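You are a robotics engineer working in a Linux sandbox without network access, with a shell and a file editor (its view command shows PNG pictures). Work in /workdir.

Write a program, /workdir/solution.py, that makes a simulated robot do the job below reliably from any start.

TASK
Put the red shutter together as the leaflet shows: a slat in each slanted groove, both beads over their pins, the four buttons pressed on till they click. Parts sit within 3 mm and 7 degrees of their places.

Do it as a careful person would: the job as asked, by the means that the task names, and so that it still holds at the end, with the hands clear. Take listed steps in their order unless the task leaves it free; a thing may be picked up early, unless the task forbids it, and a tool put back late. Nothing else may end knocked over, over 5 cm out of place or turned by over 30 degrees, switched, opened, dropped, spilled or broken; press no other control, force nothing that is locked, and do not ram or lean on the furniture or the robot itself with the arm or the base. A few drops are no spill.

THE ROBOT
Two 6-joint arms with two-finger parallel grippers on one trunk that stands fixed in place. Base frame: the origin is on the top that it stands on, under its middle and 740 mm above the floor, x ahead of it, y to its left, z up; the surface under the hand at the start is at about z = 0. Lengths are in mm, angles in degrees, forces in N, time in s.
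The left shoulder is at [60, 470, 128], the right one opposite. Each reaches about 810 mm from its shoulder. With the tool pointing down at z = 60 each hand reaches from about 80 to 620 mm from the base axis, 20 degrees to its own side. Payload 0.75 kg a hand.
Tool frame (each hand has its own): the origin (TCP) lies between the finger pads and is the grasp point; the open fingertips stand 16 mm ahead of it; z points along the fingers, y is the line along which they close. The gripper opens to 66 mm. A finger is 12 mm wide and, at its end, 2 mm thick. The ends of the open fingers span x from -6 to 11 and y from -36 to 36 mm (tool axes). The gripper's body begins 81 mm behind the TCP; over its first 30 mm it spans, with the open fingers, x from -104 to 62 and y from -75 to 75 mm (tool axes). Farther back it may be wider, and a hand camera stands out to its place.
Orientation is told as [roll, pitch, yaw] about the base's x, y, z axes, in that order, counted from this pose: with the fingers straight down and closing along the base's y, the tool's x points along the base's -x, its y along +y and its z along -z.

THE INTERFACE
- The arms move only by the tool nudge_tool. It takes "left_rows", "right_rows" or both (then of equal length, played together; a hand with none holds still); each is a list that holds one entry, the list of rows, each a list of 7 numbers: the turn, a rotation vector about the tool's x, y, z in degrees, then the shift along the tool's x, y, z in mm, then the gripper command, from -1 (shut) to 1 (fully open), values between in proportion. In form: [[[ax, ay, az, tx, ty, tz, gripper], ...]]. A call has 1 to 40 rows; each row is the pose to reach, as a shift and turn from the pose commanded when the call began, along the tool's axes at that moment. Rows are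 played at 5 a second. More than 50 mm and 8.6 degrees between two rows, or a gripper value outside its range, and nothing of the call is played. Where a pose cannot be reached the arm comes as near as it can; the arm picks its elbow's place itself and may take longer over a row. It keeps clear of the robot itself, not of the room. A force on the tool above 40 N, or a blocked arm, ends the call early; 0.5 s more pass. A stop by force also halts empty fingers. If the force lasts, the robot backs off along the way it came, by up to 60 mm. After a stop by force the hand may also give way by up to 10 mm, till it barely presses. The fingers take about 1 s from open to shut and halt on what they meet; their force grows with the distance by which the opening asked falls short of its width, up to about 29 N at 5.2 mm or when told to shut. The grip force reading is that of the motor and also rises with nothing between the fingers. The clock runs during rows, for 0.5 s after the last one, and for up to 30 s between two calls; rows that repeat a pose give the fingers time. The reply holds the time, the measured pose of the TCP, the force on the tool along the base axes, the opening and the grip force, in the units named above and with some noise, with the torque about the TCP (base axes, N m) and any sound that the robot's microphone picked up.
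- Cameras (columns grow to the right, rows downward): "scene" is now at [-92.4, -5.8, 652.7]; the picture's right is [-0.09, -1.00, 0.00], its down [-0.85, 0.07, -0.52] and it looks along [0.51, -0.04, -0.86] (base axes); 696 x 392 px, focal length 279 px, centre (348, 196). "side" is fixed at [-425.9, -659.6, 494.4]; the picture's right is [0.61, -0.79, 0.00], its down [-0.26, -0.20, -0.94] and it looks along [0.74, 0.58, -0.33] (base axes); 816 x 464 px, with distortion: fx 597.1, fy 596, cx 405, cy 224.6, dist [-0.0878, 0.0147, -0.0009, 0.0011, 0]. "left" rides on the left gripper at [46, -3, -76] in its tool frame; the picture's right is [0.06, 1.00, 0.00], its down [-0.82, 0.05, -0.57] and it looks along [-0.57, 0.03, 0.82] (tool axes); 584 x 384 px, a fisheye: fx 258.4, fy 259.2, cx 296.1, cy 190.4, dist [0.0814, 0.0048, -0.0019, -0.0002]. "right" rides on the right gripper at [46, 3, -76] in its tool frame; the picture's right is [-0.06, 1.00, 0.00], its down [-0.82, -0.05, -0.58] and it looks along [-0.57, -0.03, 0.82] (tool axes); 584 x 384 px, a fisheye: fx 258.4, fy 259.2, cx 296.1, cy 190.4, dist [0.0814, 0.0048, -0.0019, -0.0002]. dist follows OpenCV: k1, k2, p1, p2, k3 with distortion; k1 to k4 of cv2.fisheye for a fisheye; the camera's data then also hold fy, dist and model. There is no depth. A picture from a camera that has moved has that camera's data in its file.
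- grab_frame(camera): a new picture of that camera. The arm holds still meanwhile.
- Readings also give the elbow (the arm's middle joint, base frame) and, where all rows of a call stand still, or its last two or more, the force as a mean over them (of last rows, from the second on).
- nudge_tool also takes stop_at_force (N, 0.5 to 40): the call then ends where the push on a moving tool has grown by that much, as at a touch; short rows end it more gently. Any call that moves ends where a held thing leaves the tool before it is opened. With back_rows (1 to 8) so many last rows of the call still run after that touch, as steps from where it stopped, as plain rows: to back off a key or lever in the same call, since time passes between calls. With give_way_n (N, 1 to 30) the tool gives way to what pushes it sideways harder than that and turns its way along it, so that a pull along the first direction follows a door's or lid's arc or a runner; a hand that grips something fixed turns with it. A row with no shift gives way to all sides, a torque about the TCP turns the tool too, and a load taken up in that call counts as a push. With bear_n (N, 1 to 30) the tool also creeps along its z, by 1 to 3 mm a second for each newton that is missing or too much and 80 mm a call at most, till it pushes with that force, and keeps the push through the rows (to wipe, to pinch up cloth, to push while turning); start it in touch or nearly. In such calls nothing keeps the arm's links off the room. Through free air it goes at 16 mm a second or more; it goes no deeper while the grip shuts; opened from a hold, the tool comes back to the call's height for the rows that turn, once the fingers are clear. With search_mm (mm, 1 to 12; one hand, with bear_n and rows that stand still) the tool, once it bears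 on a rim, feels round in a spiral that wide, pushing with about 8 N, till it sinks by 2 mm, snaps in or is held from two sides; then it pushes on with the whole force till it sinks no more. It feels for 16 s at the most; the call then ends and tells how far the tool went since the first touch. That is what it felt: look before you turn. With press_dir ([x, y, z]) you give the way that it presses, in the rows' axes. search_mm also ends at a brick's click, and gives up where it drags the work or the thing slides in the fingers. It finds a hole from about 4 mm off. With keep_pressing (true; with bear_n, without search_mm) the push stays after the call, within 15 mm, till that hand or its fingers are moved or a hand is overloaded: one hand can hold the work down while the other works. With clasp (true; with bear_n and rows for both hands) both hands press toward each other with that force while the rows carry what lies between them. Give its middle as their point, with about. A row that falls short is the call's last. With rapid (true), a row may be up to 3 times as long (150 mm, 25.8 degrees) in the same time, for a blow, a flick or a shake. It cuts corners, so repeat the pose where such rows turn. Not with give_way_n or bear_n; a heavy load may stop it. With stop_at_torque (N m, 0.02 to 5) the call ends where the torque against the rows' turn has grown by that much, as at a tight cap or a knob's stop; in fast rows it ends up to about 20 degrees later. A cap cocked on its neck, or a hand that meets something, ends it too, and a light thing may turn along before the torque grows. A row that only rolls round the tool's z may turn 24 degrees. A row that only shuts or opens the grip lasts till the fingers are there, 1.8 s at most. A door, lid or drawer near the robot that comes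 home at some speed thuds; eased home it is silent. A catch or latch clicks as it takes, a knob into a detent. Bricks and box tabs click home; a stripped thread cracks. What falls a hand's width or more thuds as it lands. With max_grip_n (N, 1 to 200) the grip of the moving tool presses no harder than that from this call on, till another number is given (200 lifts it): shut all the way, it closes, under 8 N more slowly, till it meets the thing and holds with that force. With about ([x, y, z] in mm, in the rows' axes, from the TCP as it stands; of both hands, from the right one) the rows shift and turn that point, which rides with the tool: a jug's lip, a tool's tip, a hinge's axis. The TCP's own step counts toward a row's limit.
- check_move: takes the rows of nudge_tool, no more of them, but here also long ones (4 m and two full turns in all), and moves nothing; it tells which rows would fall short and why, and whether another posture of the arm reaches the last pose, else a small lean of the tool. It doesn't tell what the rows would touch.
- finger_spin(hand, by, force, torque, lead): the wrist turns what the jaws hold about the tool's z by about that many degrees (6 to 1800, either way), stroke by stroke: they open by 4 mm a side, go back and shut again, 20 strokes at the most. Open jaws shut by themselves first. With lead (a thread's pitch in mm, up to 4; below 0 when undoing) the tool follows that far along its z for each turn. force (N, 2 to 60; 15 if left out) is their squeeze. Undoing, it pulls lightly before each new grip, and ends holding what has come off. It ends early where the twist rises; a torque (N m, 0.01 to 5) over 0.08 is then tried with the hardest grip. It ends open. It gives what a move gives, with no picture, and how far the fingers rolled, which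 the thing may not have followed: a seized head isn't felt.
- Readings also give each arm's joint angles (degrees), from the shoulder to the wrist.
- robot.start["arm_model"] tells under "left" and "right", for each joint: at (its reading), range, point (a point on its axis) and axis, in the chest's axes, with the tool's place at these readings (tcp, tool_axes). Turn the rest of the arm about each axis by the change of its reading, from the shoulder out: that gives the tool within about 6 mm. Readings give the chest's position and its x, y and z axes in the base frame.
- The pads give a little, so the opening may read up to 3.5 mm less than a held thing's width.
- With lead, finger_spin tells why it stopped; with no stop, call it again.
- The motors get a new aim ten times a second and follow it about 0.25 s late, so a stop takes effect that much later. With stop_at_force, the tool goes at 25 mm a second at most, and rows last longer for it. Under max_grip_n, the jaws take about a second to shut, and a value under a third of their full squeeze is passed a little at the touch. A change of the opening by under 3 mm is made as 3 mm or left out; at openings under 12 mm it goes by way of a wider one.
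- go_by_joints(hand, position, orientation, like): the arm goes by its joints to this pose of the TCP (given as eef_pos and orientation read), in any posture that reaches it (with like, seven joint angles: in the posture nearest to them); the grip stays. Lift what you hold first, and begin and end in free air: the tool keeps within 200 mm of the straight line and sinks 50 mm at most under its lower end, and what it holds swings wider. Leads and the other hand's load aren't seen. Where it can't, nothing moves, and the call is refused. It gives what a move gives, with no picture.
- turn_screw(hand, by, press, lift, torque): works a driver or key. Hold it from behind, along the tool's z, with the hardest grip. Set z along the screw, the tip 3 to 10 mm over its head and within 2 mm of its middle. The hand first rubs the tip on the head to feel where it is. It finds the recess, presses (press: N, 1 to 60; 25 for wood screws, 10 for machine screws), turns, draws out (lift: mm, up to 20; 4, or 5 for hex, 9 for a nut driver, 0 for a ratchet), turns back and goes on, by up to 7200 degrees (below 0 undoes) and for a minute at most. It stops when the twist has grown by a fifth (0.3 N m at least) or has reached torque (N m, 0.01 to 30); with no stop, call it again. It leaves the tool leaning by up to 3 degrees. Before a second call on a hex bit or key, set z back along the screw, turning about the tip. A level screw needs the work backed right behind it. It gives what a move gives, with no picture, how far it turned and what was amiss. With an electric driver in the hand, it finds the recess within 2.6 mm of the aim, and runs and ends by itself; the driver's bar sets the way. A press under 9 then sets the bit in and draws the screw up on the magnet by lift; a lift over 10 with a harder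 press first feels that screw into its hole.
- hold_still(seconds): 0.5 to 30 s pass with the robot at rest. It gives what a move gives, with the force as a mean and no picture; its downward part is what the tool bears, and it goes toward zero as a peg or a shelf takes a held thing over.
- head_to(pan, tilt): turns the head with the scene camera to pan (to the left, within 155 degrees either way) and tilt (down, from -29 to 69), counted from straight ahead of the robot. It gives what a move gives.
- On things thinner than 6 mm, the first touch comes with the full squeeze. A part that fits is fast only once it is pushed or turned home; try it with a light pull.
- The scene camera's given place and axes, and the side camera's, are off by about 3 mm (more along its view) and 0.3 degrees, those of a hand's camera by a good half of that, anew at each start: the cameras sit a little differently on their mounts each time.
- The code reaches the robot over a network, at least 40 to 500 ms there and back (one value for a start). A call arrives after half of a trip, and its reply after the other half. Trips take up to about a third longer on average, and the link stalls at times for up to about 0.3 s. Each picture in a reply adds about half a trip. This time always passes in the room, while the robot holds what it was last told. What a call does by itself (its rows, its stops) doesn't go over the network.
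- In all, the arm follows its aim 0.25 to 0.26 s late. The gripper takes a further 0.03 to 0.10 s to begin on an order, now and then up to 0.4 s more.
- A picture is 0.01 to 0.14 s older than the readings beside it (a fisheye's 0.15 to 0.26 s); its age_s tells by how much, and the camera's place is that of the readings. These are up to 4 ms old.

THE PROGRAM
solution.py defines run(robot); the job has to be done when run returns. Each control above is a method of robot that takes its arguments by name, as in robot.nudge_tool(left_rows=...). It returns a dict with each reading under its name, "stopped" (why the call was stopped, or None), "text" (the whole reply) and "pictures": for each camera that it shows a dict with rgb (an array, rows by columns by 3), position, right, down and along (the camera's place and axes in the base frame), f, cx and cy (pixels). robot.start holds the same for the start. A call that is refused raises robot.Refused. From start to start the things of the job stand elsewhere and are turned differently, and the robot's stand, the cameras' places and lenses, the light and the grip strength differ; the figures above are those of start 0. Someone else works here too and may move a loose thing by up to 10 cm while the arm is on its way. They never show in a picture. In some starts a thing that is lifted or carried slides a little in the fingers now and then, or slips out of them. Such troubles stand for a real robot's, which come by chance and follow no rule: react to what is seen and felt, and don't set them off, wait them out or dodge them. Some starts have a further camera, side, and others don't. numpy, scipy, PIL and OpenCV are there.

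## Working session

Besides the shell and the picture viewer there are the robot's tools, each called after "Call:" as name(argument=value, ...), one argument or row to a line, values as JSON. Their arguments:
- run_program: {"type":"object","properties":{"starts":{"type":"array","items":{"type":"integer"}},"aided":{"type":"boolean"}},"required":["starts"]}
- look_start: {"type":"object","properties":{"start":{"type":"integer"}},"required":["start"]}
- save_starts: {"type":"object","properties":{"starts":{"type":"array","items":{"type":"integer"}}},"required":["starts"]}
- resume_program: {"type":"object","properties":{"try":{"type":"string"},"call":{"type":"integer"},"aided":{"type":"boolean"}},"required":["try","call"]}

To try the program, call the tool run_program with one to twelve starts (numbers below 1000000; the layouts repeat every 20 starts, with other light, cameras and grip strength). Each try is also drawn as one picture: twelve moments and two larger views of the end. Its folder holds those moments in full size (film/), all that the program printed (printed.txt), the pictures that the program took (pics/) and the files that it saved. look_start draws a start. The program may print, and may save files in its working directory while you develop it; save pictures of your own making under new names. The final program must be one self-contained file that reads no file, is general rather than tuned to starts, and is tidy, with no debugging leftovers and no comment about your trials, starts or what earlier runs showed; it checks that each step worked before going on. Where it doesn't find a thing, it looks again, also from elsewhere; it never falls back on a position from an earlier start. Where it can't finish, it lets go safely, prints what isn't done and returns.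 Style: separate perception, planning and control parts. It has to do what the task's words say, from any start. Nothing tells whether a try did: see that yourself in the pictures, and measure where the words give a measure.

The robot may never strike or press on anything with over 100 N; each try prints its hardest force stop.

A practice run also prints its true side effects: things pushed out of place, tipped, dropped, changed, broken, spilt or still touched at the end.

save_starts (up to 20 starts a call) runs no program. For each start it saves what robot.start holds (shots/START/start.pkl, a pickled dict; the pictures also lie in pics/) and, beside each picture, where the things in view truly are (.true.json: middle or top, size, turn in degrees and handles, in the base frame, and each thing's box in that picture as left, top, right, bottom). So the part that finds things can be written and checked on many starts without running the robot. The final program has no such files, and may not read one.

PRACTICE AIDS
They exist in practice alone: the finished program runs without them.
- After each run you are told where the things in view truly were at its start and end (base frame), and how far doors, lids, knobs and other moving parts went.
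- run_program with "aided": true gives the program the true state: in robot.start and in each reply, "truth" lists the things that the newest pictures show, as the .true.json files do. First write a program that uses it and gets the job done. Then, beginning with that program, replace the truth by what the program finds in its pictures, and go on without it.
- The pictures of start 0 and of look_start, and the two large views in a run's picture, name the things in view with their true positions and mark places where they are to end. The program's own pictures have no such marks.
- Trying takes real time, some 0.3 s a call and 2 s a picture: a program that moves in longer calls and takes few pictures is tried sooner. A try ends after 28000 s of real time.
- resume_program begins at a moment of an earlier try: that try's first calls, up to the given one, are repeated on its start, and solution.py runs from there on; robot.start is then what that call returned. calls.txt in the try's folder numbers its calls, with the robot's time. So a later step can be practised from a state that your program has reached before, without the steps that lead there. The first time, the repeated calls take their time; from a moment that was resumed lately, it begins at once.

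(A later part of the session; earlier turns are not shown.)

```bash
cd /workdir && cat src/f_planning.py src/f_z_plans.py
```

```text
class Blocked(Exception):
    """A step cannot be done from here."""


class GiveUp(Exception):
    """The job cannot be finished."""


def rod(a, b, width):
    along = unit(b - a)
    across = unit(np.cross(along, X if abs(along[2]) > 0.9 else Z))
    return Box(from_axes(np.array([along, across, np.cross(along, across)]).T, (a + b) / 2), (norm(b - a), width, width))


HAND_BODY = [Box.between((-27, -76, -97), (27, 76, -68)),        # the fingers' rail, in the tool's axes
             Box.between((27, -9, -92), (62, 9, -68)),           # the camera
             Box.between((-104, -24, -142), (-27, 24, -90)),     # the bracket across from it
             Box.between((-40, -34, -230), (32, 34, -97))]       # the wrist


def finger_slices(opening, marks):
    """The fingers are wedges: for each, blocks between these distances from its tip."""
    return [Box.between((-4 - 0.42 * min(far, 58), s * opening / 2, 16 - near),
                        (8 + 0.48 * min(far, 58), s * (opening / 2 + min(2 + 0.43 * far, 25)), 16 - far))
            for s in (1, -1) for near, far in marks]


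@functools.lru_cache(maxsize=None)
def hand_points(opening):
    slices = finger_slices(opening, [(s, s) for s in (0, 5, 10, 15, 21, 28, 36, 46, 58, 72)])
    return np.vstack([block.surface(16) for block in HAND_BODY + slices])


def arm_blocks(chain, q, opening):
    tool, _, points = chain.frames(q)
    hand = HAND_BODY + finger_slices(opening, ((0, 8), (8, 20), (20, 38), (38, 84)))
    return [rod(points[1], points[2], 90), rod(points[2], points[4], 70)] + [block.moved(tool) for block in hand]


def pillar(foot, width, height):
    return [Box(pose(foot + Z * height / 2, (0, 0, yaw)), (width, 0.27 * width, height)) for yaw in range(0, 180, 30)]


def robot_feet(chains):
    """What the camera post and the arms stand on."""
    blocks = pillar(np.zeros(3), 104, 55) + [Box.between((-40, -40, 55), (40, 40, 115))]
    for chain in chains:
        foot = chain.shoulder * [1, 1, 0]
        blocks += pillar(foot, 204, 10) + pillar(foot, 132, 82) + pillar(foot, 110, 170)
        blocks.append(Box.between(foot + (-200, -55, 0), foot + (-60, 55, 62)))
    return blocks


class Space:
    """The room as one arm has to mind it, with this opening and this load (a block in the tool's axes)."""

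    def __init__(self, chain, blocks, opening, load=None):
        self.chain = chain
        self.points = hand_points(round(opening))
        self.load = np.empty((0, 3)) if load is None else load.surface(12)
        self.back = np.array([inv(block.place) for block in blocks])
        self.half = np.array([block.half for block in blocks])

    def room(self, points, most=45.0):
        """How far these points are from the nearest block."""
        middle = points.mean(0)
        reach = np.linalg.norm(points - middle, axis=1).max() + most
        near = box_distance(self.back[:, :3, :3] @ middle + self.back[:, :3, 3], self.half) < reach
        local = points @ self.back[near, :3, :3].transpose(0, 2, 1) + self.back[near, None, :3, 3]
        return box_distance(local, self.half[near, None]).min(initial=most)

    def clearance(self, q, with_load=True):
        tool, _, joints = self.chain.frames(q)
        points = apply(tool, np.vstack([self.points, self.load]) if with_load else self.points)
        forearm = joints[2] + np.linspace(0, 1, 9)[:, None] * (joints[4] - joints[2])
        upper = rod(joints[1], joints[2], 80)
        least = min(points[:, 2].min(), self.room(points), self.room(forearm, 77) - 32, upper.distance(points).min())
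        return min(least, self.leeway(q)) if norm(tool[:3, 3] - self.chain.shoulder) < 300 else least

    def leeway(self, q):
        """How far the hand is from the ring round the arm's foot that the robot keeps it out of."""
        x, y, z = (apply(self.chain.as_read.forward(q), hand_points(66)) - self.chain.shoulder * [1, 1, 0]).T
        return box_distance(np.c_[np.hypot(x, y), z - 64], np.array([110, 22])).min()

    def allows(self, tool, clearance, ease=4.0, with_load=True):
        """The posture for this pose if it is easy and clear enough, else None."""
        q = self.chain.posture(tool)
        return q if q is not None and self.chain.ease(q) >= ease and self.clearance(q, with_load) >= clearance else None

    def line(self, q, target):
        """Postures along the straight way from q to a pose, or None."""
        path = [q]
        for tool in steps_between(self.chain.forward(q), target, 14, 3):
            q = self.chain.solve(tool, q)
            if q is None or self.chain.ease(q) < min(1, self.chain.ease(path[0]) - 1) or np.abs(q - path[-1]).max() > 20:
                return None
            path.append(q)
        return path

    @staticmethod
    def swing(a, b):
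        return list(np.linspace(a, b, 2 + int(np.abs(b - a).max() / 2)))

    def is_clear(self, path, margin=16.0):
        """Whether the path keeps the margin, or near its ends at least as much room as they have."""
        places = np.array([self.chain.forward(q)[:3, 3] for q in path])
        ends = [self.clearance(path[i]) - 1.5 + 0.2 * np.maximum(np.linalg.norm(places - places[i], axis=1) - 25, 0)
                for i in (0, -1)]
        needed = np.minimum(margin, np.minimum(*ends))
        return all(self.clearance(q) >= least for q, least in zip(path, needed))

    def exits(self, q):
        """Ways out of a posture into freer air: none, or upward and toward the shoulder."""
        yield [q]
        tool = self.chain.forward(q)
        inward = unit((self.chain.shoulder - tool[:3, 3]) * [1, 1, 0])
        for up, back in ((35, 0), (70, 0), (35, 50), (70, 60), (130, 30), (130, 120), (200, 100), (60, -80), (150, -100)):
            path = self.line(q, shifted(tool, Z * up + inward * back))
            if path and self.is_clear(path):
                yield path

    def route(self, q, goal, by_way_of):
        """A clear path between two postures."""
        direct = self.line(q, self.chain.forward(goal))
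        if direct and np.abs(direct[-1] - goal).max() < 5 and self.is_clear(direct):
            return direct
        pairs = sorted(((a, b[::-1]) for b in list(self.exits(goal)) for a in list(self.exits(q))),
                       key=lambda pair: len(pair[0]) + len(pair[1]))
        for middle in [[]] + [[posture] for posture in by_way_of]:
            for out, into in pairs:
                stops = [out[-1]] + middle + [into[0]]
                across = [p for a, b in zip(stops, stops[1:]) for p in self.swing(a, b)]
                if self.is_clear(across):
                    return out + across + into
        raise Blocked("no clear way for the arm")


OPENINGS = {"slat": 20.0, "flat slat": 46.0, "bead": 35.0, "button": 30.0}      # the fingers as they come down on a part
RELEASES = {"slat": 14.0, "bead": 35.0, "button": 28.0}                         # and as they leave it in its seat
LEANS = {"slat": (0, 10, 20), "flat slat": (0, 20, -20), "bead": (0, 12), "button": (0, 14, 28, -14, -28, -40)}
SEAT_HEIGHTS = {"slat": (18, 67), "bead": (2, 47), "button": (0, 47)}      # the lowest and highest stop over a seat
LOOK_FROM, WIDE = 50.0, 66.0
PASSING, SETTING_DOWN = 6, 100          # what these ways to change the grip cost in merit
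FALLEN = 50                             # the merit of taking a fallen part, which may lie on others

# From a slat's axes in the hand that gives it to its axes in the hand that takes it, and how far the first points down.
HANDOVERS = {"slat": ([turned((0, 180, 0))], 0),
             "flat slat": ([turned((0, 0, 180)) @ turned((quarter, 0, 0)) for quarter in (90, -90)], 45)}


def hold(form, lean):
    """A part's pose in the tool's axes: fingers across its y, leaning so that they point toward its +x."""
    tips = {"slat": (-34, 0, -2), "flat slat": (-34, 0, -3 + 0.1 * abs(lean)), "bead": (-94, 0, -3.2),
            "button": (0.1 * lean, 0, -5.2 + 0.1 * abs(lean))}[form]
    return inv(pose(tips, (0, -lean, 0)) @ tool_pose((0, 0, 0)) @ pose((-2, 0, -16)))


def backed(tool, by=LOOK_FROM):
    return tool @ pose((0, 0, -by))


class Way:
    """How an arm holds a part at one place: the turn of the part's axes about their z, and the fingers' lean."""

    def __init__(self, arm, spin, lean, merit):
        self.arm, self.spin, self.lean, self.merit = arm, turned((0, 0, spin)), lean, merit


class Planner:
    """Chooses arms, grips and paths."""

    def __init__(self, bench):
        self.bench, self.failed = bench, []         # failed: the tool's poses in grips that came to nothing

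    def other(self, arm):
        return self.bench.arms[arm is self.bench.arms[0]]

    def space(self, arm, opening=None, without=(), alone=False):
        other, blocks = self.other(arm), self.bench.obstacles(without)
        if not alone:
            blocks += arm_blocks(other.chain, other.joints(), other.gap())
            blocks += [Box(other.place() @ other.held, SIZES[other.part.form])] if other.part else []
        load = None
        if arm.part:        # with room for it to slide and droop in the fingers
            size = SIZES[arm.part.form]
            load = Box(arm.held, size + Z * (10 + 0.1 * size[0]))
        return Space(arm.chain, blocks, arm.gap() if opening is None else opening, load)

    @staticmethod
    def rest(arm, ahead=210, out=0, height=230):
        x, y, _ = arm.chain.shoulder
        return arm.chain.posture(tool_pose((x + ahead, y + np.sign(y) * out, height)))

    def viewpoint(self, point, across):
        """An arm and a posture from which its camera sees this point, with the fingers' line near that direction."""
        arms = sorted(self.bench.arms, key=lambda arm: norm(arm.chain.shoulder - point))
        spaces = [self.space(arm, WIDE, alone=True) for arm in arms]
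        for lean, distance in ((0, 190), (18, 190), (0, 140), (35, 170), (50, 150)):
            for arm, space in zip(arms, spaces):
                options = []
                for bearing, spin in itertools.product(range(0, 360 if lean else 1, 45), range(0, 360, 30)):
                    tool = pose(point, lean * turned((0, 0, bearing))[:3, 0]) @ tool_pose((0, 0, 0), (0, 0, spin)) @ pose((30, 0, -distance))
                    q = space.allows(tool, 25, 8)
                    if q is not None:
                        options.append((100 * abs(tool[:3, 1] @ across) - abs(q[5]) / 10, q))
                if options:
                    return arm, max(options, key=lambda option: option[0])[1]
        raise Blocked("no arm can look there")

    @staticmethod
    def merit(space, tools, ease):
        """How comfortable the worst of these poses is; None if one is out of reach or too tight."""
        worst = np.inf
        for tool in tools:
            q = space.chain.posture(tool)
            if q is None or space.chain.ease(q) < ease:
                return None
            clearance = space.clearance(q, with_load=False)
            if clearance < -4:
                return None
            worst = min(worst, min(space.chain.ease(q), 20) + 3 * min(clearance, 4) + 10 * min(clearance, 0) - abs(q[5]) / 30)
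        return worst

    def ways(self, arm, form, place, opening, leans=(), heights=None, without=(), grip=None):
        """The best way for each lean in which this arm can hold a part at this place, or for a given grip.

        The hand has to get there from these heights, or else along its fingers."""
        space, best = self.space(arm, opening, without, alone=True), {}
        grips = {lean: hold(form, lean) for lean in leans} if grip is None else {0: grip}
        for (lean, held), spin in itertools.product(grips.items(), range(0, 360, 20 if form == "button" else 180)):
            tool = place @ turned((0, 0, spin)) @ inv(held)
            if any(norm(gap(tool, other)) < 12 for other in self.failed):
                continue
            tools = [shifted(tool, place[:3, 2] * h) for h in heights] if heights else [tool, backed(tool)]
            merit = self.merit(space, tools, 6 if grip is None else 2)
            if merit is not None and (lean not in best or merit - abs(lean) / 4 > best[lean].merit):
                best[lean] = Way(arm, spin, lean, merit - abs(lean) / 4)
        return sorted(best.values(), key=lambda way: -way.merit)

    def takes(self, part):
        return [way for arm in self.bench.arms
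                for way in self.ways(arm, part.form, part.place, OPENINGS[part.form], LEANS[part.form], without=[part])]

    def puts(self, arm, kind, seat, grip=None):
        leans = (0,) if kind == "slat" else LEANS[kind]
        return self.ways(arm, kind, self.bench.frame @ seat, RELEASES[kind], leans, SEAT_HEIGHTS[kind], grip=grip)

    def delivery(self, arm):
        """The best way to seat the part that this arm holds; None if it had better change its grip."""
        part = arm.part
        own = self.puts(arm, part.kind, part.seat, arm.held)
        if part.kind == "slat":
            square = part.form == "slat" and norm(gap(arm.held, hold("slat", 0))[3:]) < 8
            rivals = self.puts(self.other(arm), "slat", part.seat)
            own = [way for way in own if square and all(way.merit >= rival.merit - PASSING for rival in rivals)]
        return own[0] if own else None

    @staticmethod
    def change_of_grip(part, take, put):
        if (take.arm, take.lean, part.form) == (put.arm, put.lean, part.kind):
            return 0
        return PASSING * (1 if take.arm is not put.arm else 3) if part.kind == "slat" else SETTING_DOWN

    def options(self, parts, seats):
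        """For each part and seat, the best take and put: in one grip if that can be."""
        puts, table = [[way for arm in self.bench.arms for way in self.puts(arm, parts[0].kind, seat)] for seat in seats], {}
        for part in parts:
            takes = self.takes(part)
            for index, ends in enumerate(puts):
                pairs = [(a.merit + b.merit - self.change_of_grip(part, a, b) + FALLEN * (part.form != part.kind), a, b)
                         for a in takes for b in ends]
                if pairs:
                    table[part, index] = max(pairs, key=lambda pair: pair[0])
        return table

    def choose(self, kind, seats):
        """The part, its seat and the way to take it, for the next step."""
        parts = self.bench.loose(kind)
        table = self.options(parts, seats)
        if not table:
            self.failed.clear()
            raise Blocked(f"no {kind} is in reach")
        best = (-np.inf, None)
        for order in itertools.permutations(parts + [None] * (len(seats) - len(parts)), len(seats)):
            pairs = [pair for pair in zip(order, range(len(seats))) if pair in table]
            total = sum(table[pair][0] + 1000 for pair in pairs)
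            if pairs and total > best[0]:
                best = (total, pairs[0])
        part, index = best[1]
        return part, seats[index], table[part, index][1]

    def free_spot(self, arm, seat=None):
        """A pose on the bare table where the arm can set its part down; if a seat is given, handy for taking it there."""
        form = arm.part.form
        space, here = self.space(arm, alone=True), arm.place()[:3, 3]
        ends = [] if seat is None else [way for each in self.bench.arms for way in self.puts(each, form, seat)]
        spots = [Part(form, pose((x, y, SIZES[form][2] / 2), (0, 0, yaw))) for x in range(60, 461, 40) for y in range(-400, 401, 40)
                 for yaw in ((0,) if form == "button" else (0, 90))]
        rooms = {spot: space.room(spot.block().surface(12), 50) for spot in spots}
        for spot in sorted(spots, key=lambda spot: norm(spot.place[:3, 3] - here) - 12 * rooms[spot]):
            ways = rooms[spot] > 8 and self.ways(arm, form, spot.place, OPENINGS[form], heights=(6, LOOK_FROM), grip=arm.held)
            if ways and (not ends or any(a.merit > 15 and not self.change_of_grip(spot, a, b) for a in self.takes(spot) for b in ends)):
                return spot.place @ ways[0].spin
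        raise Blocked(f"no room to set the {form} down")

    def meeting(self, giver):
        """Where the giver is to hold out its slat to the other hand, and the turn to the slat's axes in that hand."""
        taker, (turns, dip), options = self.other(giver), HANDOVERS[giver.part.form], []
        spaces, side = [self.space(arm, alone=True) for arm in (giver, taker, taker)], np.sign(giver.chain.shoulder[1])
        for x, z, spin, turn in itertools.product((260, 320, 380), (210, 250, 300), range(0, 360, 30), turns):
            place = pose((x, 0, z), ((dip - 90) * side, 0, 0)) @ turned((0, 0, spin))
            taking = place @ turn @ inv(hold("slat", 0))
            postures = [space.chain.posture(tool) for space, tool in zip(spaces, (place @ inv(giver.held), taking, backed(taking)))]
            if all(q is not None and giver.chain.ease(q) > 15 for q in postures):
                twist = max(np.abs(q[[3, 5]]).max() for q in postures)
                options.append((z + 2 * twist, place, turn, postures))
        for _, place, turn, postures in sorted(options, key=lambda option: option[0]):
            if all(space.clearance(q) > 30 for space, q in zip(spaces, postures)):
                return place, turn
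        raise Blocked("no place to pass the slat from hand to hand")
```

```bash
cd /workdir && cat src/g_arm.py src/e_kinematics.py; cat hooks.py; cat dev.py
```

```text
# ============================== control ==============================

CAMERA_SEATS = {"left": (46.4, -2.8, -76.0), "right": (46.4, 2.8, -76.0)}        # in the tools' axes


class Link:
    """The robot, with its newest readings."""

    def __init__(self, robot):
        self.robot, self.reading, self.clicked = robot, dict(robot.start), False
        self.chest = from_axes(np.array(robot.start["chest axes"]).T, robot.start["chest position"])

    def call(self, name, **arguments):
        try:
            reply = getattr(self.robot, name)(**arguments)
        except self.robot.Refused as refusal:
            raise Blocked(str(refusal)) from refusal
        self.reading.update(reply)
        self.clicked |= any(sound in str(reply.get("heard", "")) for sound in ("click", "snap"))
        return reply

    def picture(self, camera):
        return View(self.call("grab_frame", camera=camera)["pictures"][camera])


class Friction:
    """How far each joint's aim has to lead it, from its load and the way it moves; learnt as the arm lands."""

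    USUAL = np.array([[0, 0.14, 0, 0], [-0.1, 0.2, -0.15, 0.09], [-0.1, 0.2, -0.1, 0.03],
                      [0, 0.15, -0.2, 0], [0.05, 0.17, -0.2, 0], [0, 0.17, 0, 0]])
    SPREAD, NOISE = np.array([0.08, 0.08, 0.03, 0.03]), 0.1

    def __init__(self):
        self.factors = self.USUAL.copy()
        self.doubt = np.tile(np.diag(self.SPREAD ** 2), (6, 1, 1))

    @staticmethod
    def terms(loads, way):
        return np.stack([np.ones(6), way, loads, way * np.abs(loads)], 1)

    def lead(self, loads, way):
        return (self.factors * self.terms(loads, way)).sum(1)

    def learn(self, loads, way, lead):
        surprise = np.clip(lead - self.lead(loads, way), -0.3, 0.3)
        for j, terms in enumerate(self.terms(loads, way)):
            if way[j]:
                self.doubt[j, :2, :2] += np.eye(2) * 0.012 ** 2
                gain = self.doubt[j] @ terms / (terms @ self.doubt[j] @ terms + self.NOISE ** 2)
                self.factors[j] += gain * surprise[j]
                self.doubt[j] -= np.outer(gain, terms @ self.doubt[j])


class Arm:
    """One arm: `model` is the arm as its readings tell it, `chain` as it truly is."""

    STIFFNESS = np.radians([60, 245, 225, 57, 85, 10])          # N m a degree

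    def __init__(self, link, side):
        self.link, self.side = link, side
        self.aim, self.aim_known = self.read(), False
        mount = inv(self.aim) @ View(link.robot.start["pictures"][side]).place
        mount[:3, 3] = CAMERA_SEATS[side]
        self.model = self.chain = Chain(link.reading["arm_model"][side], link.chest, mount)
        self.friction = Friction()
        self.opening, self.part, self.held = self.width(), None, None

    def value(self, name):
        return self.link.reading[f"{self.side}_{name}"]

    def read(self):
        return tool_pose(self.value("eef_pos"), self.value("orientation"))

    def width(self):
        return self.value("width")

    def gap(self):
        return max(self.opening, self.width())

    def holds(self, form):
        return -4 < self.width() - SIZES[form][1] < 3

    def joints(self):
        rough = np.array(self.value("joint angles"))[JOINTS]
        exact = self.model.solve(self.read(), rough)
        return rough if exact is None or np.abs(exact - rough).max() > 3 else exact

    def place(self):
        return self.chain.forward(self.joints())

    def look(self):
        view = self.link.picture(self.side)
        view.joints = self.joints()
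        self.locate(view)
        return view

    def locate(self, view):
        view.tool = self.chain.forward(view.joints)
        view.place = view.tool @ self.chain.mount

    def aim_for(self, q, way=np.zeros(6), push=None):
        """The aim that brings the joints there, moving that way; push is a point and a force to bring to bear on it."""
        aim = q + self.friction.lead(self.model.loads(q), way)
        if push is not None:
            _, axes, points = self.chain.frames(q)
            aim = aim + (np.cross(push[0] - points, push[1]) * axes).sum(1) / 1000 / self.STIFFNESS
        return self.model.forward(aim)

    def renew_aim(self):
        """Sets the aim afresh to where the arm is; for free air."""
        aim = self.aim_for(self.joints())
        angles = Rotation.from_matrix(aim[:3, :3] @ DOWN).as_euler("xyz", degrees=True)
        self.link.call("go_by_joints", hand=self.side, position=aim[:3, 3].tolist(), orientation=angles.tolist(),
                       like=list(self.value("joint angles")))
        self.aim, self.aim_known = aim, True

    def play(self, aims, **options):
        """Plays these aims, one a row. Tells whether all of them were played."""
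        grip = float(np.clip(self.opening / 33 - 1, -1, 1))
        aims = [step for a, b in zip([self.aim, *aims], aims) for step in steps_between(a, b, 48, 8)]
        for first in range(0, len(aims), 40):
            some = aims[first:first + 40]
            steps = [inv(self.aim) @ aim for aim in some]
            rows = [[*turn_of(step).tolist(), *step[:3, 3].tolist(), grip] for step in steps]
            reply = self.link.call("nudge_tool", **{f"{self.side}_rows": [rows]}, **options)
            self.aim = some[-1]
            if reply["stopped"] or "short by" in reply["text"]:
                self.aim, self.aim_known = self.aim_for(self.joints()), False
                return False
        return True

    def paced(self, path, pace):
        """The path cut into rows of at most so many millimetres, with a gentle start and end."""
        poses = [self.chain.forward(q) for q in path]
        steps = np.array([gap(a, b) for a, b in zip(poses, poses[1:])])
        costs = np.maximum(np.linalg.norm(steps[:, :3], axis=1) / pace, np.linalg.norm(steps[:, 3:], axis=1) / 6.5)
        marks = np.r_[0, np.cumsum(costs + 1e-6)]
        shares = np.r_[0.5, np.ones(int(np.ceil(max(marks[-1] - 1.1, 0)))), 0.4, 0.2]
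        stops = np.r_[0, np.cumsum(shares)] / shares.sum() * marks[-1]
        return np.stack([np.interp(stops, marks, joint) for joint in np.transpose(path)], 1)

    def follow(self, path, pace=38.0, free=True, **options):
        """Goes along a path of postures, each joint's aim leading it by its friction."""
        rows = self.paced(path, pace)
        changes = np.diff(rows, axis=0)
        moves = np.abs(changes).sum(0) > 0.07
        ways = np.sign(changes) * moves
        aims = [self.aim_for(q, way) for q, way in zip([rows[0], *rows[1:], rows[-1]], [ways[0], *ways, ways[-1]])]
        done = self.play(aims, **options)
        if done and free:
            read, loads = self.joints(), self.model.loads(rows[-1])
            slid = np.abs(rows[-1] - rows[max(-5, -len(rows))]) > 0.5
            aimed = self.model.solve(self.aim, read)
            if self.aim_known and aimed is not None:
                self.friction.learn(loads, ways[-1] * slid, aimed - read)
        return done

    def push(self, point, force):
        """Brings this force to bear on a point that the hand touches."""
        q = self.joints()
        way = np.sign(np.linalg.solve(self.chain.jacobian(q)[1], np.r_[force, 0, 0, 0])) * [0, 1, 1, 0, 0, 0]
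        return self.play([self.aim_for(q, way, (point, force))] * 2)

    def grip(self, opening, rows=2):
        self.opening = opening
        self.play([self.aim] * rows)


# ============================== planning ==============================

JOINTS = [0, 1, 3, 4, 5, 6]                 # the readings hold a seventh joint that never moves


class Chain:
    """Forward and inverse kinematics of one arm, in the base frame."""

    def __init__(self, model, chest, mount):
        self.home = np.array(model["at"])[JOINTS]
        self.limits = np.array(model["range"])[JOINTS]
        self.axes = unit(np.array(model["axis"])[JOINTS]) @ chest[:3, :3].T
        self.points = apply(chest, np.array(model["point"])[JOINTS])
        self.tool = chest @ from_axes(np.array(model["tool_axes"]).T, model["tcp"])
        self.shoulder, elbow, wrist = self.points[[1, 2, 4]]
        self.upper, self.fore, self.hand = norm(elbow - self.shoulder), norm(wrist - elbow), norm(self.tool[:3, 3] - wrist)
        self.home_fold = self.fold(wrist)
        self.offsets, self.stand, self.mount, self.as_read = np.zeros(6), np.eye(4), mount, self

    def corrected(self, errors):
        """This arm with errors in its joints' zeros, its camera's seat and its stand."""
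        out = copy.copy(self)
        out.offsets, out.mount = errors[:6], self.mount @ pose(errors[6:9], errors[9:12])
        out.stand = pose(self.shoulder + errors[12:15], errors[15:18]) @ pose(-self.shoulder)
        return out

    def frames(self, q):
        """The tool's pose, and each joint's axis and a point on it."""
        t, axes, points = self.stand, np.empty((6, 3)), np.empty((6, 3))
        for j, angle in enumerate(q + self.offsets - self.home):
            axes[j], points[j] = t[:3, :3] @ self.axes[j], apply(t, self.points[j])
            step = turned(self.axes[j] * angle)
            step[:3, 3] = self.points[j] - step[:3, :3] @ self.points[j]
            t = t @ step
        return t @ self.tool, axes, points

    def forward(self, q):
        return self.frames(q)[0]

    def jacobian(self, q):
        tool, axes, points = self.frames(q)
        return tool, np.vstack([np.radians(np.cross(axes, tool[:3, 3] - points)).T, axes.T])

    def fold(self, wrist):
        """Bearing, lean of the upper arm and bend of the elbow that bring the wrist to this point."""
        way = wrist - self.shoulder
        span = np.clip(norm(way), 30, self.upper + self.fore - 0.1)
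        lean = np.arccos(way[2] / norm(way)) - np.arccos((self.upper ** 2 + span ** 2 - self.fore ** 2) / (2 * self.upper * span))
        bend = np.arccos((span ** 2 - self.upper ** 2 - self.fore ** 2) / (2 * self.upper * self.fore))
        return np.degrees([np.arctan2(way[1], way[0]) * np.sign(self.axes[0, 2]), lean, bend])

    def posture(self, target):
        """Joint angles for this pose, with the elbow up and the wrist bent forward; or None."""
        wrist = apply(inv(self.stand) @ target, -Z * self.hand)
        if norm(wrist - self.shoulder) > self.upper + self.fore - 1:
            return None
        q = np.r_[self.home[:3] + self.fold(wrist) - self.home_fold, 0, 0, 0]
        straight, axes, _ = self.frames(q - self.offsets)
        signs = np.sign([axes[3] @ straight[:3, 2], axes[4] @ straight[:3, 1], axes[5] @ straight[:3, 2]])
        turn = Rotation.from_matrix(straight[:3, :3].T @ target[:3, :3] @ turned((0, 1e-3, 0))[:3, :3])
        q[3:] = turn.as_euler("ZYZ", degrees=True) * signs
        if q[4] < 0:
            q[3:] = q[3] + 180, -q[4], q[5] + 180
        return self.solve(target, (q - self.offsets + 180) % 360 - 180)

    def solve(self, target, q):
        """Joint angles near q that give this pose, or None."""
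        q, scale = np.array(q, float), np.array([1, 1, 1, 4, 4, 4.0])
        for _ in range(25):
            tool, jacobian = self.jacobian(q)
            error = gap(tool, target) * scale
            if norm(error) < 0.01:
                return q
            jacobian = jacobian * scale[:, None]
            step = np.linalg.solve(jacobian.T @ jacobian + 0.02 * np.eye(6), jacobian.T @ error)
            q += step * min(1, 15 / np.abs(step).max())
        return None

    def ease(self, q):
        """Degrees to the nearest joint limit, stretched elbow or straight wrist."""
        return min((q - self.limits[:, 0]).min(), (self.limits[:, 1] - q).min(),
                   q[2] - self.home[2] + self.home_fold[2] - 12, q[4] - 12)

    def loads(self, q):
        """Roughly the torque of the arm's weight about each joint, in N m."""
        tool, axes, points = self.frames(q)
        masses = [(1, 0.8, 0.3 * points[1] + 0.7 * points[2]), (2, 0.6, 0.5 * (points[2] + points[4])),
                  (4, 0.9, 0.5 * (points[4] + tool[:3, 3]))]
        out = np.zeros(6)
        for last, mass, place in masses:
            arms = np.cross(place - points[:last + 1], -Z * mass * 9.81e-3)
            out[:last + 1] += (arms * axes[:last + 1]).sum(1)
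        return out


class Calibration:
    """How the arms truly stand against their readings, and where the frame is: learnt from the hands' pictures."""

    ARM_SPREAD = [2.5] * 6 + [1.5, 1.5, 2, 0.2, 0.2, 0.2] + [1.2, 1.2, 1.2, 0.2, 0.2, 0.01]
    SPREAD = np.array(ARM_SPREAD * 2 + [5, 5, 0.4, 0.03, 0.03, 0.5])
    FLOOR = np.diag([0.35] * 3 + [0.07] * 3) ** 2

    def __init__(self, arms, frame):
        self.arms, self.first_frame = arms, frame
        self.values, self.sightings = np.zeros(len(self.SPREAD)), []

    def chain(self, arm, values):
        return arm.model.corrected(values[18 * self.arms.index(arm):][:18])

    def frame(self, values=None):
        return nudged(self.first_frame, (self.values if values is None else values)[-6:])

    def count(self, arm):
        return sum(sighting[0] is arm for sighting in self.sightings)

    def learn_grip(self, arm, seen):
        """A gripped part, seen at this pose from the camera, lies midway between the fingers."""
        self.learn(arm, lambda values: (self.chain(arm, values).mount @ seen)[1:2, 3] / 0.3)

    def learn_frame(self, arm, joints, fit):
        weight = np.linalg.inv(np.linalg.cholesky(fit.covariance + self.FLOOR))

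        def misfit(values):
            chain = self.chain(arm, values)
            off = inv(chain.forward(joints) @ chain.mount) @ self.frame(values) @ inv(fit.seen)
            return weight @ np.r_[off[:3, 3], turn_of(off)]

        self.learn(arm, misfit)

    def learn(self, arm, misfit):
        self.sightings.append([arm, misfit, None])
        young = self.count(arm) < 5
        for _ in range(3):
            information, pull = np.diag(self.SPREAD ** -2), self.values / self.SPREAD ** 2
            for sighting in self.sightings:
                errors = sighting[1](self.values)
                fresh = young and sighting[0] is arm
                if fresh or sighting[2] is None:
                    steps = 0.01 * np.eye(len(self.values))
                    sighting[2] = np.stack([sighting[1](self.values + step) - errors for step in steps], 1) / 0.01
                trust = 1 if fresh else 1 / (1 + errors @ errors / 60)
                information = information + trust * sighting[2].T @ sighting[2]
                pull = pull + trust * sighting[2].T @ errors
            self.values = self.values - np.linalg.solve(information, pull)
        for each in self.arms:
            each.chain = self.chain(each, self.values)


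# ---- dev hooks
import pickle,time,traceback
np.set_printoptions(precision=2,suppress=True,linewidth=200)
LOG=[]
import builtins
_TXT=open('log.txt','w')
def print(*a):
    builtins.print(*a,file=_TXT,flush=True)
    if str(a[0]).startswith(('Giving','Not done','Traceback','The ','Setback')): builtins.print(*a)
def note(*a): LOG.append(a)
_call=Link.call
def call(self,name,**k):
    self.n=getattr(self,'n',0)+1
    r=_call(self,name,**k)
    extra=[l for l in r['text'].split('\n') if not l.startswith(('clock','left_','right_','chest','head pan','stops so far','stopped')) and 'joints allow' not in l] if name!='grab_frame' else []
    if extra or r.get('stopped'): print('  [%d]'%self.n,name,(r.get('stopped') or '')[:150],' | '.join(extra)[:200])
    note('call',self.n,name,k,{a:b for a,b in r.items() if a not in('pictures','text')}); return r
Link.call=call
_pic=Link.picture
def picture(self,camera):
    v=_pic(self,camera); self.p=getattr(self,'p',-1)+1; v.n=self.p; note('pic',v.n,self.n); v.camera=camera; return v
Link.picture=picture
_fit=fit_shape
def fit_shape(view,shape,seen,spread,reaches=(8,5,3,2),pivot=None,blockers=()):
    f=_fit(view,shape,seen,spread,reaches,pivot,blockers)
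    name=[k for k,v in globals().items() if v is shape and k.endswith('SHAPE')]
    rec=('fit',getattr(view,'n',-1),getattr(view,'camera','scene'),name[0] if name else '?',seen,spread,reaches,pivot,[(b.place,2*b.half) for b in blockers],f.seen,f.count,f.share,view.place.copy(),getattr(view,'joints',None),f.covariance)
    f.rec=rec
    return f
_fit_in=fit_in
LAST={}
def fit_in(view,shape,place,*a,**k):
    f=_fit_in(view,shape,place,*a,**k); LOG.append(f.rec+(place,)); LAST.setdefault('fits',[]).append('%d/%.2f'%(f.count,f.share)+('/%.2f'%f.fair)*bool(f.fair!=f.share)); return f
def fits(): return ' '.join(LAST.pop('fits',[])[:6])
_learn=Friction.learn
def learn(self,loads,way,lead):
    note('land',id(self),loads,way,lead,self.lead(loads,way)); _learn(self,loads,way,lead)
Friction.learn=learn
def six(t): return np.r_[t[:3,3],turn_of(t)].round(1)
def wrap(cls,name,before=None,after=None):
    f=getattr(cls,name)
    def g(self,*a,**k):
        s=before(self,*a,**k) if before else None
        r=f(self,*a,**k)
        if after: after(self,r,s,*a,**k)
        return r
    setattr(cls,name,g)
def pn(link): return 'c%d p%d'%(getattr(link,'n',0),getattr(link,'p',-1))
wrap(Job,'take',lambda J,part,seat,way: print(pn(J.link),'TAKE',part.form,part.place[:3,3].round(),'->',seat[:3,3].round(),way.arm.side,way.lean,'t=%.0f'%J.link.reading['clock']))
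wrap(Job,'look_for',lambda J,*a: fits(),lambda J,r,s,forms,point,*a: print(pn(J.link),'look',*forms,point.round(),'lacking',J.bench.lacking(forms[0].split()[-1])))
wrap(Job,'pass_slat',lambda J,g: print(pn(J.link),' PASS'))
wrap(Job,'set_down',lambda J,*a: print(pn(J.link),' SET DOWN'))
def _a(J,r,s,arm,place,fitting):
    LAST['place']=place=lifted(place,-fitting.above); print('   above',six(inv(place)@arm.place()@arm.held),arm.side)
wrap(Job,'line_up',None,_a)
def _a(J,r,s,arm,seat):
    place=LAST.pop('place'); note('lower',arm.part.kind,arm.side,r)
    print('   last',six(inv(place)@arm.place()@arm.held),'F',arm.value('wrist_force')) if r else print('   MISS')
wrap(Job,'insert',lambda *a: LAST.pop('place',0),_a)
def _a(J,r,s,arm,place): print('   stand d',gap(s[0],arm.held)[2].round(1),'calls',J.link.n-s[1],'F',arm.value('wrist_force'))
wrap(Job,'stand',lambda J,arm,*a: (arm.held,J.link.n),_a)
def _b(B,arm,view): fits(); return arm.held
def _a(B,r,s,arm,view):
    d=gap(s,arm.held).round(1)
    if 'place' in LAST: print('   p%d stage'%view.n,six(inv(LAST['place'])@arm.place()@arm.held),'F',arm.value('wrist_force'),'d',d,fits(),'' if r else 'NOFIT')
    else: print('   p%d held d'%view.n,d,fits(),'' if r else 'NOFIT')
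wrap(Bench,'see_held',_b,_a)
wrap(Bench,'see_frame',lambda *a: fits(),lambda B,r,s,arm,view: print('   p%d NOFRAME'%view.n,fits()) if r is B.frame and B.free_seats('bead') else None)
wrap(Bench,'see_seated',lambda *a: fits(),lambda B,r,s,arm,view,part: print('   p%d seated'%view.n,None if r is None else round(r,1),fits()))
_off=Bench.see_offered
def see_offered(view,place):
    fits(); r=_off(view,place); print('   p%d offered'%view.n,'NOFIT' if r is place else six(inv(place)@r),fits()); return r
Bench.see_offered=staticmethod(see_offered)
def _a(A,r,s,point,force): print('   push',norm(force),A.value('eef_pos'),A.value('wrist_force'))
wrap(Arm,'push',None,_a)
def dump(): pickle.dump(LOG,open('log.pkl','wb'))
_run=run
def run(robot):
    t=time.time(); c=time.process_time()
    try: (go if 'go' in globals() else _run)(robot)
    except Exception: print(traceback.format_exc()[-1200:])
    finally: dump(); print('END real %.0f cpu %.0f'%(time.time()-t,time.process_time()-c))

# ---- snapshots
SNAPS=[]; SIGHT=[]
wrap(Calibration,'learn_grip',lambda C,arm,seen: SIGHT.append((arm.side,seen)))
wrap(Calibration,'learn_frame',lambda C,arm,joints,fit: SIGHT.append((arm.side,joints,fit.seen,fit.covariance)))
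def seat_index(p): return next((i for i,s in enumerate(SEATS[p.kind]) if s is p.seat),None)
def snapshot(J,*a):
    B=J.bench; ix=lambda p: None if p is None else B.parts.index(p)
    SNAPS.append(copy.deepcopy(dict(n=J.link.n,p=J.link.p,frame=B.frame,leaflet=(B.leaflet.place,2*B.leaflet.half),first=B.calibration.first_frame,values=B.calibration.values,sight=list(SIGHT),
      parts=[(p.form,p.place,seat_index(p),p.seated) for p in B.parts],stands=[(0,b.place,2*b.half) for b in B.stands],
      arms=[(a.aim,a.aim_known,a.opening,ix(a.part),a.held,a.friction.factors,a.friction.doubt) for a in J.arms],
      tries=J.tries,misses=J.misses,unchecked=J.unchecked and (J.arms.index(J.unchecked[0]),ix(J.unchecked[1]),J.unchecked[2]),trail=J.trail,clicked=J.link.clicked,
      reading={k:v for k,v in J.link.reading.items() if k not in('pictures','text','truth')})))
wrap(Job,'advance',snapshot)
def restore(robot,start,S):
    now=robot.start
    class R:
        Refused=robot.Refused
        def __getattr__(s,k): return getattr(robot,k)
    r=R(); r.start=start; J=Job(r); B=J.bench
    J.link.reading.update(S['reading']); J.link.n=0; J.link.p=-1; J.link.clicked=S['clicked']
    B.frame=S['frame']; B.leaflet=Box(*S['leaflet']); C=B.calibration=Calibration(J.arms,S['first']); C.values=S['values']
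    real=C.learn; C.learn=lambda arm,m: C.sightings.append([arm,m,None])
    for s in S['sight']:
        arm=J.arms[s[0]=='right']
        C.learn_grip(arm,s[1]) if len(s)==2 else C.learn_frame(arm,s[1],Fit(s[2],s[3]))
    del C.learn
    for a in J.arms: a.chain=C.chain(a,C.values)
    for kind,place,seat,seated in S['parts']:
        p=Part(kind,place); p.seat=None if seat is None else SEATS[p.kind][seat]; p.seated=seated; B.parts.append(p)
    B.stands=[Box(p,s) for k,p,s in S['stands']]
    for a,(aim,known,op,part,held,f,d) in zip(J.arms,S['arms']):
        a.aim,a.aim_known,a.opening,a.part,a.held=aim,known,op,None if part is None else B.parts[part],held; a.friction.factors,a.friction.doubt=f,d
    u=S['unchecked']; J.unchecked=u and (J.arms[u[0]],B.parts[u[1]],u[2]); J.trail=S['trail']; J.tries=S.get('tries',0); J.misses=S.get('misses',0)
    return J
def slim(start):
    s=dict(start); s['pictures']={k:{**v,'rgb':np.zeros((8,8,3),np.uint8)} for k,v in start['pictures'].items()}; s.pop('truth',0); return s
_init=Job.__init__
def __init__(J,robot): _init(J,robot); LAST['start']=slim(robot.start)
Job.__init__=__init__
def dump(): pickle.dump(LOG,open('log.pkl','wb')); pickle.dump((LAST.get('start'),SNAPS),open('snaps.pkl','wb'))
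def carry_on(J):
    J.prepare=lambda: None
    try: J.assemble()
    except (Blocked,GiveUp) as t: print(f"Giving up: {t}.")
    J.withdraw(); J.report()
import glob,pickle,sys
exec(''.join(open(f).read() for f in sorted(glob.glob('/workdir/src/*.py'))))
np.set_printoptions(precision=2,suppress=True,linewidth=220)
def save(n,rgb): cv2.imwrite('/workdir/v/'+n+'.png',np.ascontiguousarray(np.clip(rgb,0,255).astype(np.uint8)[...,::-1]))
def overlay(view,items,s=2,blockers=()):
    im=cv2.resize(view.rgb,None,fx=s,fy=s,interpolation=cv2.INTER_CUBIC).clip(0,255).astype(np.uint8)
    for shape,seen in items:
        idx,px,n,cr=shape.visible(view,seen,blockers)
        if not len(idx): continue
        off,found,hid,fad=find_edges(view,px,n,cr,shape.paint,2)
        for p,o,f,h in zip(px,off,found,hid):
            col=(0,255,0) if f and abs(o)<.8 else ((0,128,255) if h else (255,255,0))
            cv2.circle(im,tuple(np.round((p+.5)*s-.5).astype(int)),1,col,-1)
    return im
def grid(ims,cols):
    ims=list(ims)
    while len(ims)%cols: ims.append(np.zeros_like(ims[0]))
    return np.vstack([np.hstack(ims[i:i+cols]) for i in range(0,len(ims),cols)])
class FakeRobot:
    class Refused(Exception): pass
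    def __init__(s,k):
        import truth; s.start=truth.start(k)
import json,os
def rundir(r): return sorted(glob.glob('/workdir/runs/%03d_*'%r))[0] if isinstance(r,int) else '/workdir/runs/'+r
def loadlog(r): return pickle.load(open(rundir(r)+'/log.pkl','rb'))
def picfiles(r): return [f for f in sorted(glob.glob(rundir(r)+'/pics/*.png'),key=lambda f:int(os.path.basename(f).split('_')[0])) if not os.path.basename(f).startswith('000')]
def loadview(r,n):
    f=picfiles(r)[n]
    d=json.load(open(f[:-4]+'.json')); d['rgb']=cv2.imread(f)[...,::-1]
    return View(d)
def showfits(r,ns,s=1.5,cols=3,name='a',crop=None):
    L=loadlog(r); ims=[]
    for n in ns:
        v=loadview(r,n); im=cv2.resize(v.rgb,None,fx=s,fy=s,interpolation=cv2.INTER_CUBIC).clip(0,255).astype(np.uint8)
        for l in L:
            if l[0]=='fit' and l[1]==n and l[3] in globals():
                shape=globals()[l[3]]; idx,px,nr,cr=shape.visible(v,l[9],[Box(a,b) for a,b in l[8]])
                if not len(idx): continue
                off,found,hid,fad=find_edges(v,px,nr,cr,shape.paint,2)
                for p,o,f,h in zip(px,off,found,hid):
                    col=(0,255,0) if f and abs(o)<.8 else ((0,128,255) if h else (255,255,0))
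                    cv2.circle(im,tuple(np.round((p+.5)*s-.5).astype(int)),1,col,-1)
        if crop: im=im[int(crop[1]*s):int(crop[3]*s),int(crop[0]*s):int(crop[2]*s)].copy()
        cv2.putText(im,str(n),(5,18),0,.6,(0,255,255),2); ims.append(im)
    h=max(i.shape[0] for i in ims); w=max(i.shape[1] for i in ims)
    save(name,grid([np.pad(i,((0,h-i.shape[0]),(0,w-i.shape[1]),(0,0))) for i in ims],cols))
def bestfits(r,shape):
    best={}
    for l in loadlog(r):
        if l[0]=='fit' and l[3]==shape and l[2]!='scene' and (l[1] not in best or l[11]*min(l[10],30)>best[l[1]][11]*min(best[l[1]][10],30)): best[l[1]]=l
    return best
def zoom(v,shape,seen,blockers=(),half=None,size=300,text='',dots=True):
    c=v.pixels(seen[:3,3]); half=half or max(20,int(258*20/norm(seen[:3,3]))); s=size/(2*half)
    M=np.array([[s,0,size/2-s*c[0]],[0,s,size/2-s*c[1]]]); im=cv2.warpAffine(v.rgb,M,(size,size),flags=cv2.INTER_CUBIC).clip(0,255).astype(np.uint8)
    idx,px,nr,cr=shape.visible(v,seen,blockers)
    if len(idx) and dots:
        off,found,hid,fad=find_edges(v,px,nr,cr,shape.paint,2)
        for p,o,f,h in zip(px,off,found,hid):
            cv2.circle(im,tuple(np.round(M@np.r_[p,1]).astype(int)),2,(0,255,0) if f and abs(o)<.8 else ((0,128,255) if h else (255,255,0)),-1)
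    cv2.putText(im,text,(5,18),0,.55,(0,255,255),2); return im
def calls(r,p0,p1,side=None):
    L=loadlog(r); pic={l[1]:l[2] for l in L if l[0]=='pic'}
    for l in L:
        if l[0]=='call' and pic[p0]<=l[1]<=pic.get(p1,1e9):
            k,rep=l[3],l[4]
            if l[2]=='grab_frame': print(l[1],'pic',[n for n in pic if pic[n]==l[1]],k); continue
            for s in ('left','right'):
                if s+'_rows' in k or k.get('hand')==s: print(l[1],l[2],s,len(k[s+'_rows'][0]) if s+'_rows' in k else '',rep['clock'],rep[s+'_eef_pos'],rep[s+'_orientation'],'F',rep[s+'_wrist_force'],'w',rep[s+'_width'],rep[s+'_grasp_force'],rep['stopped'] or '')
```

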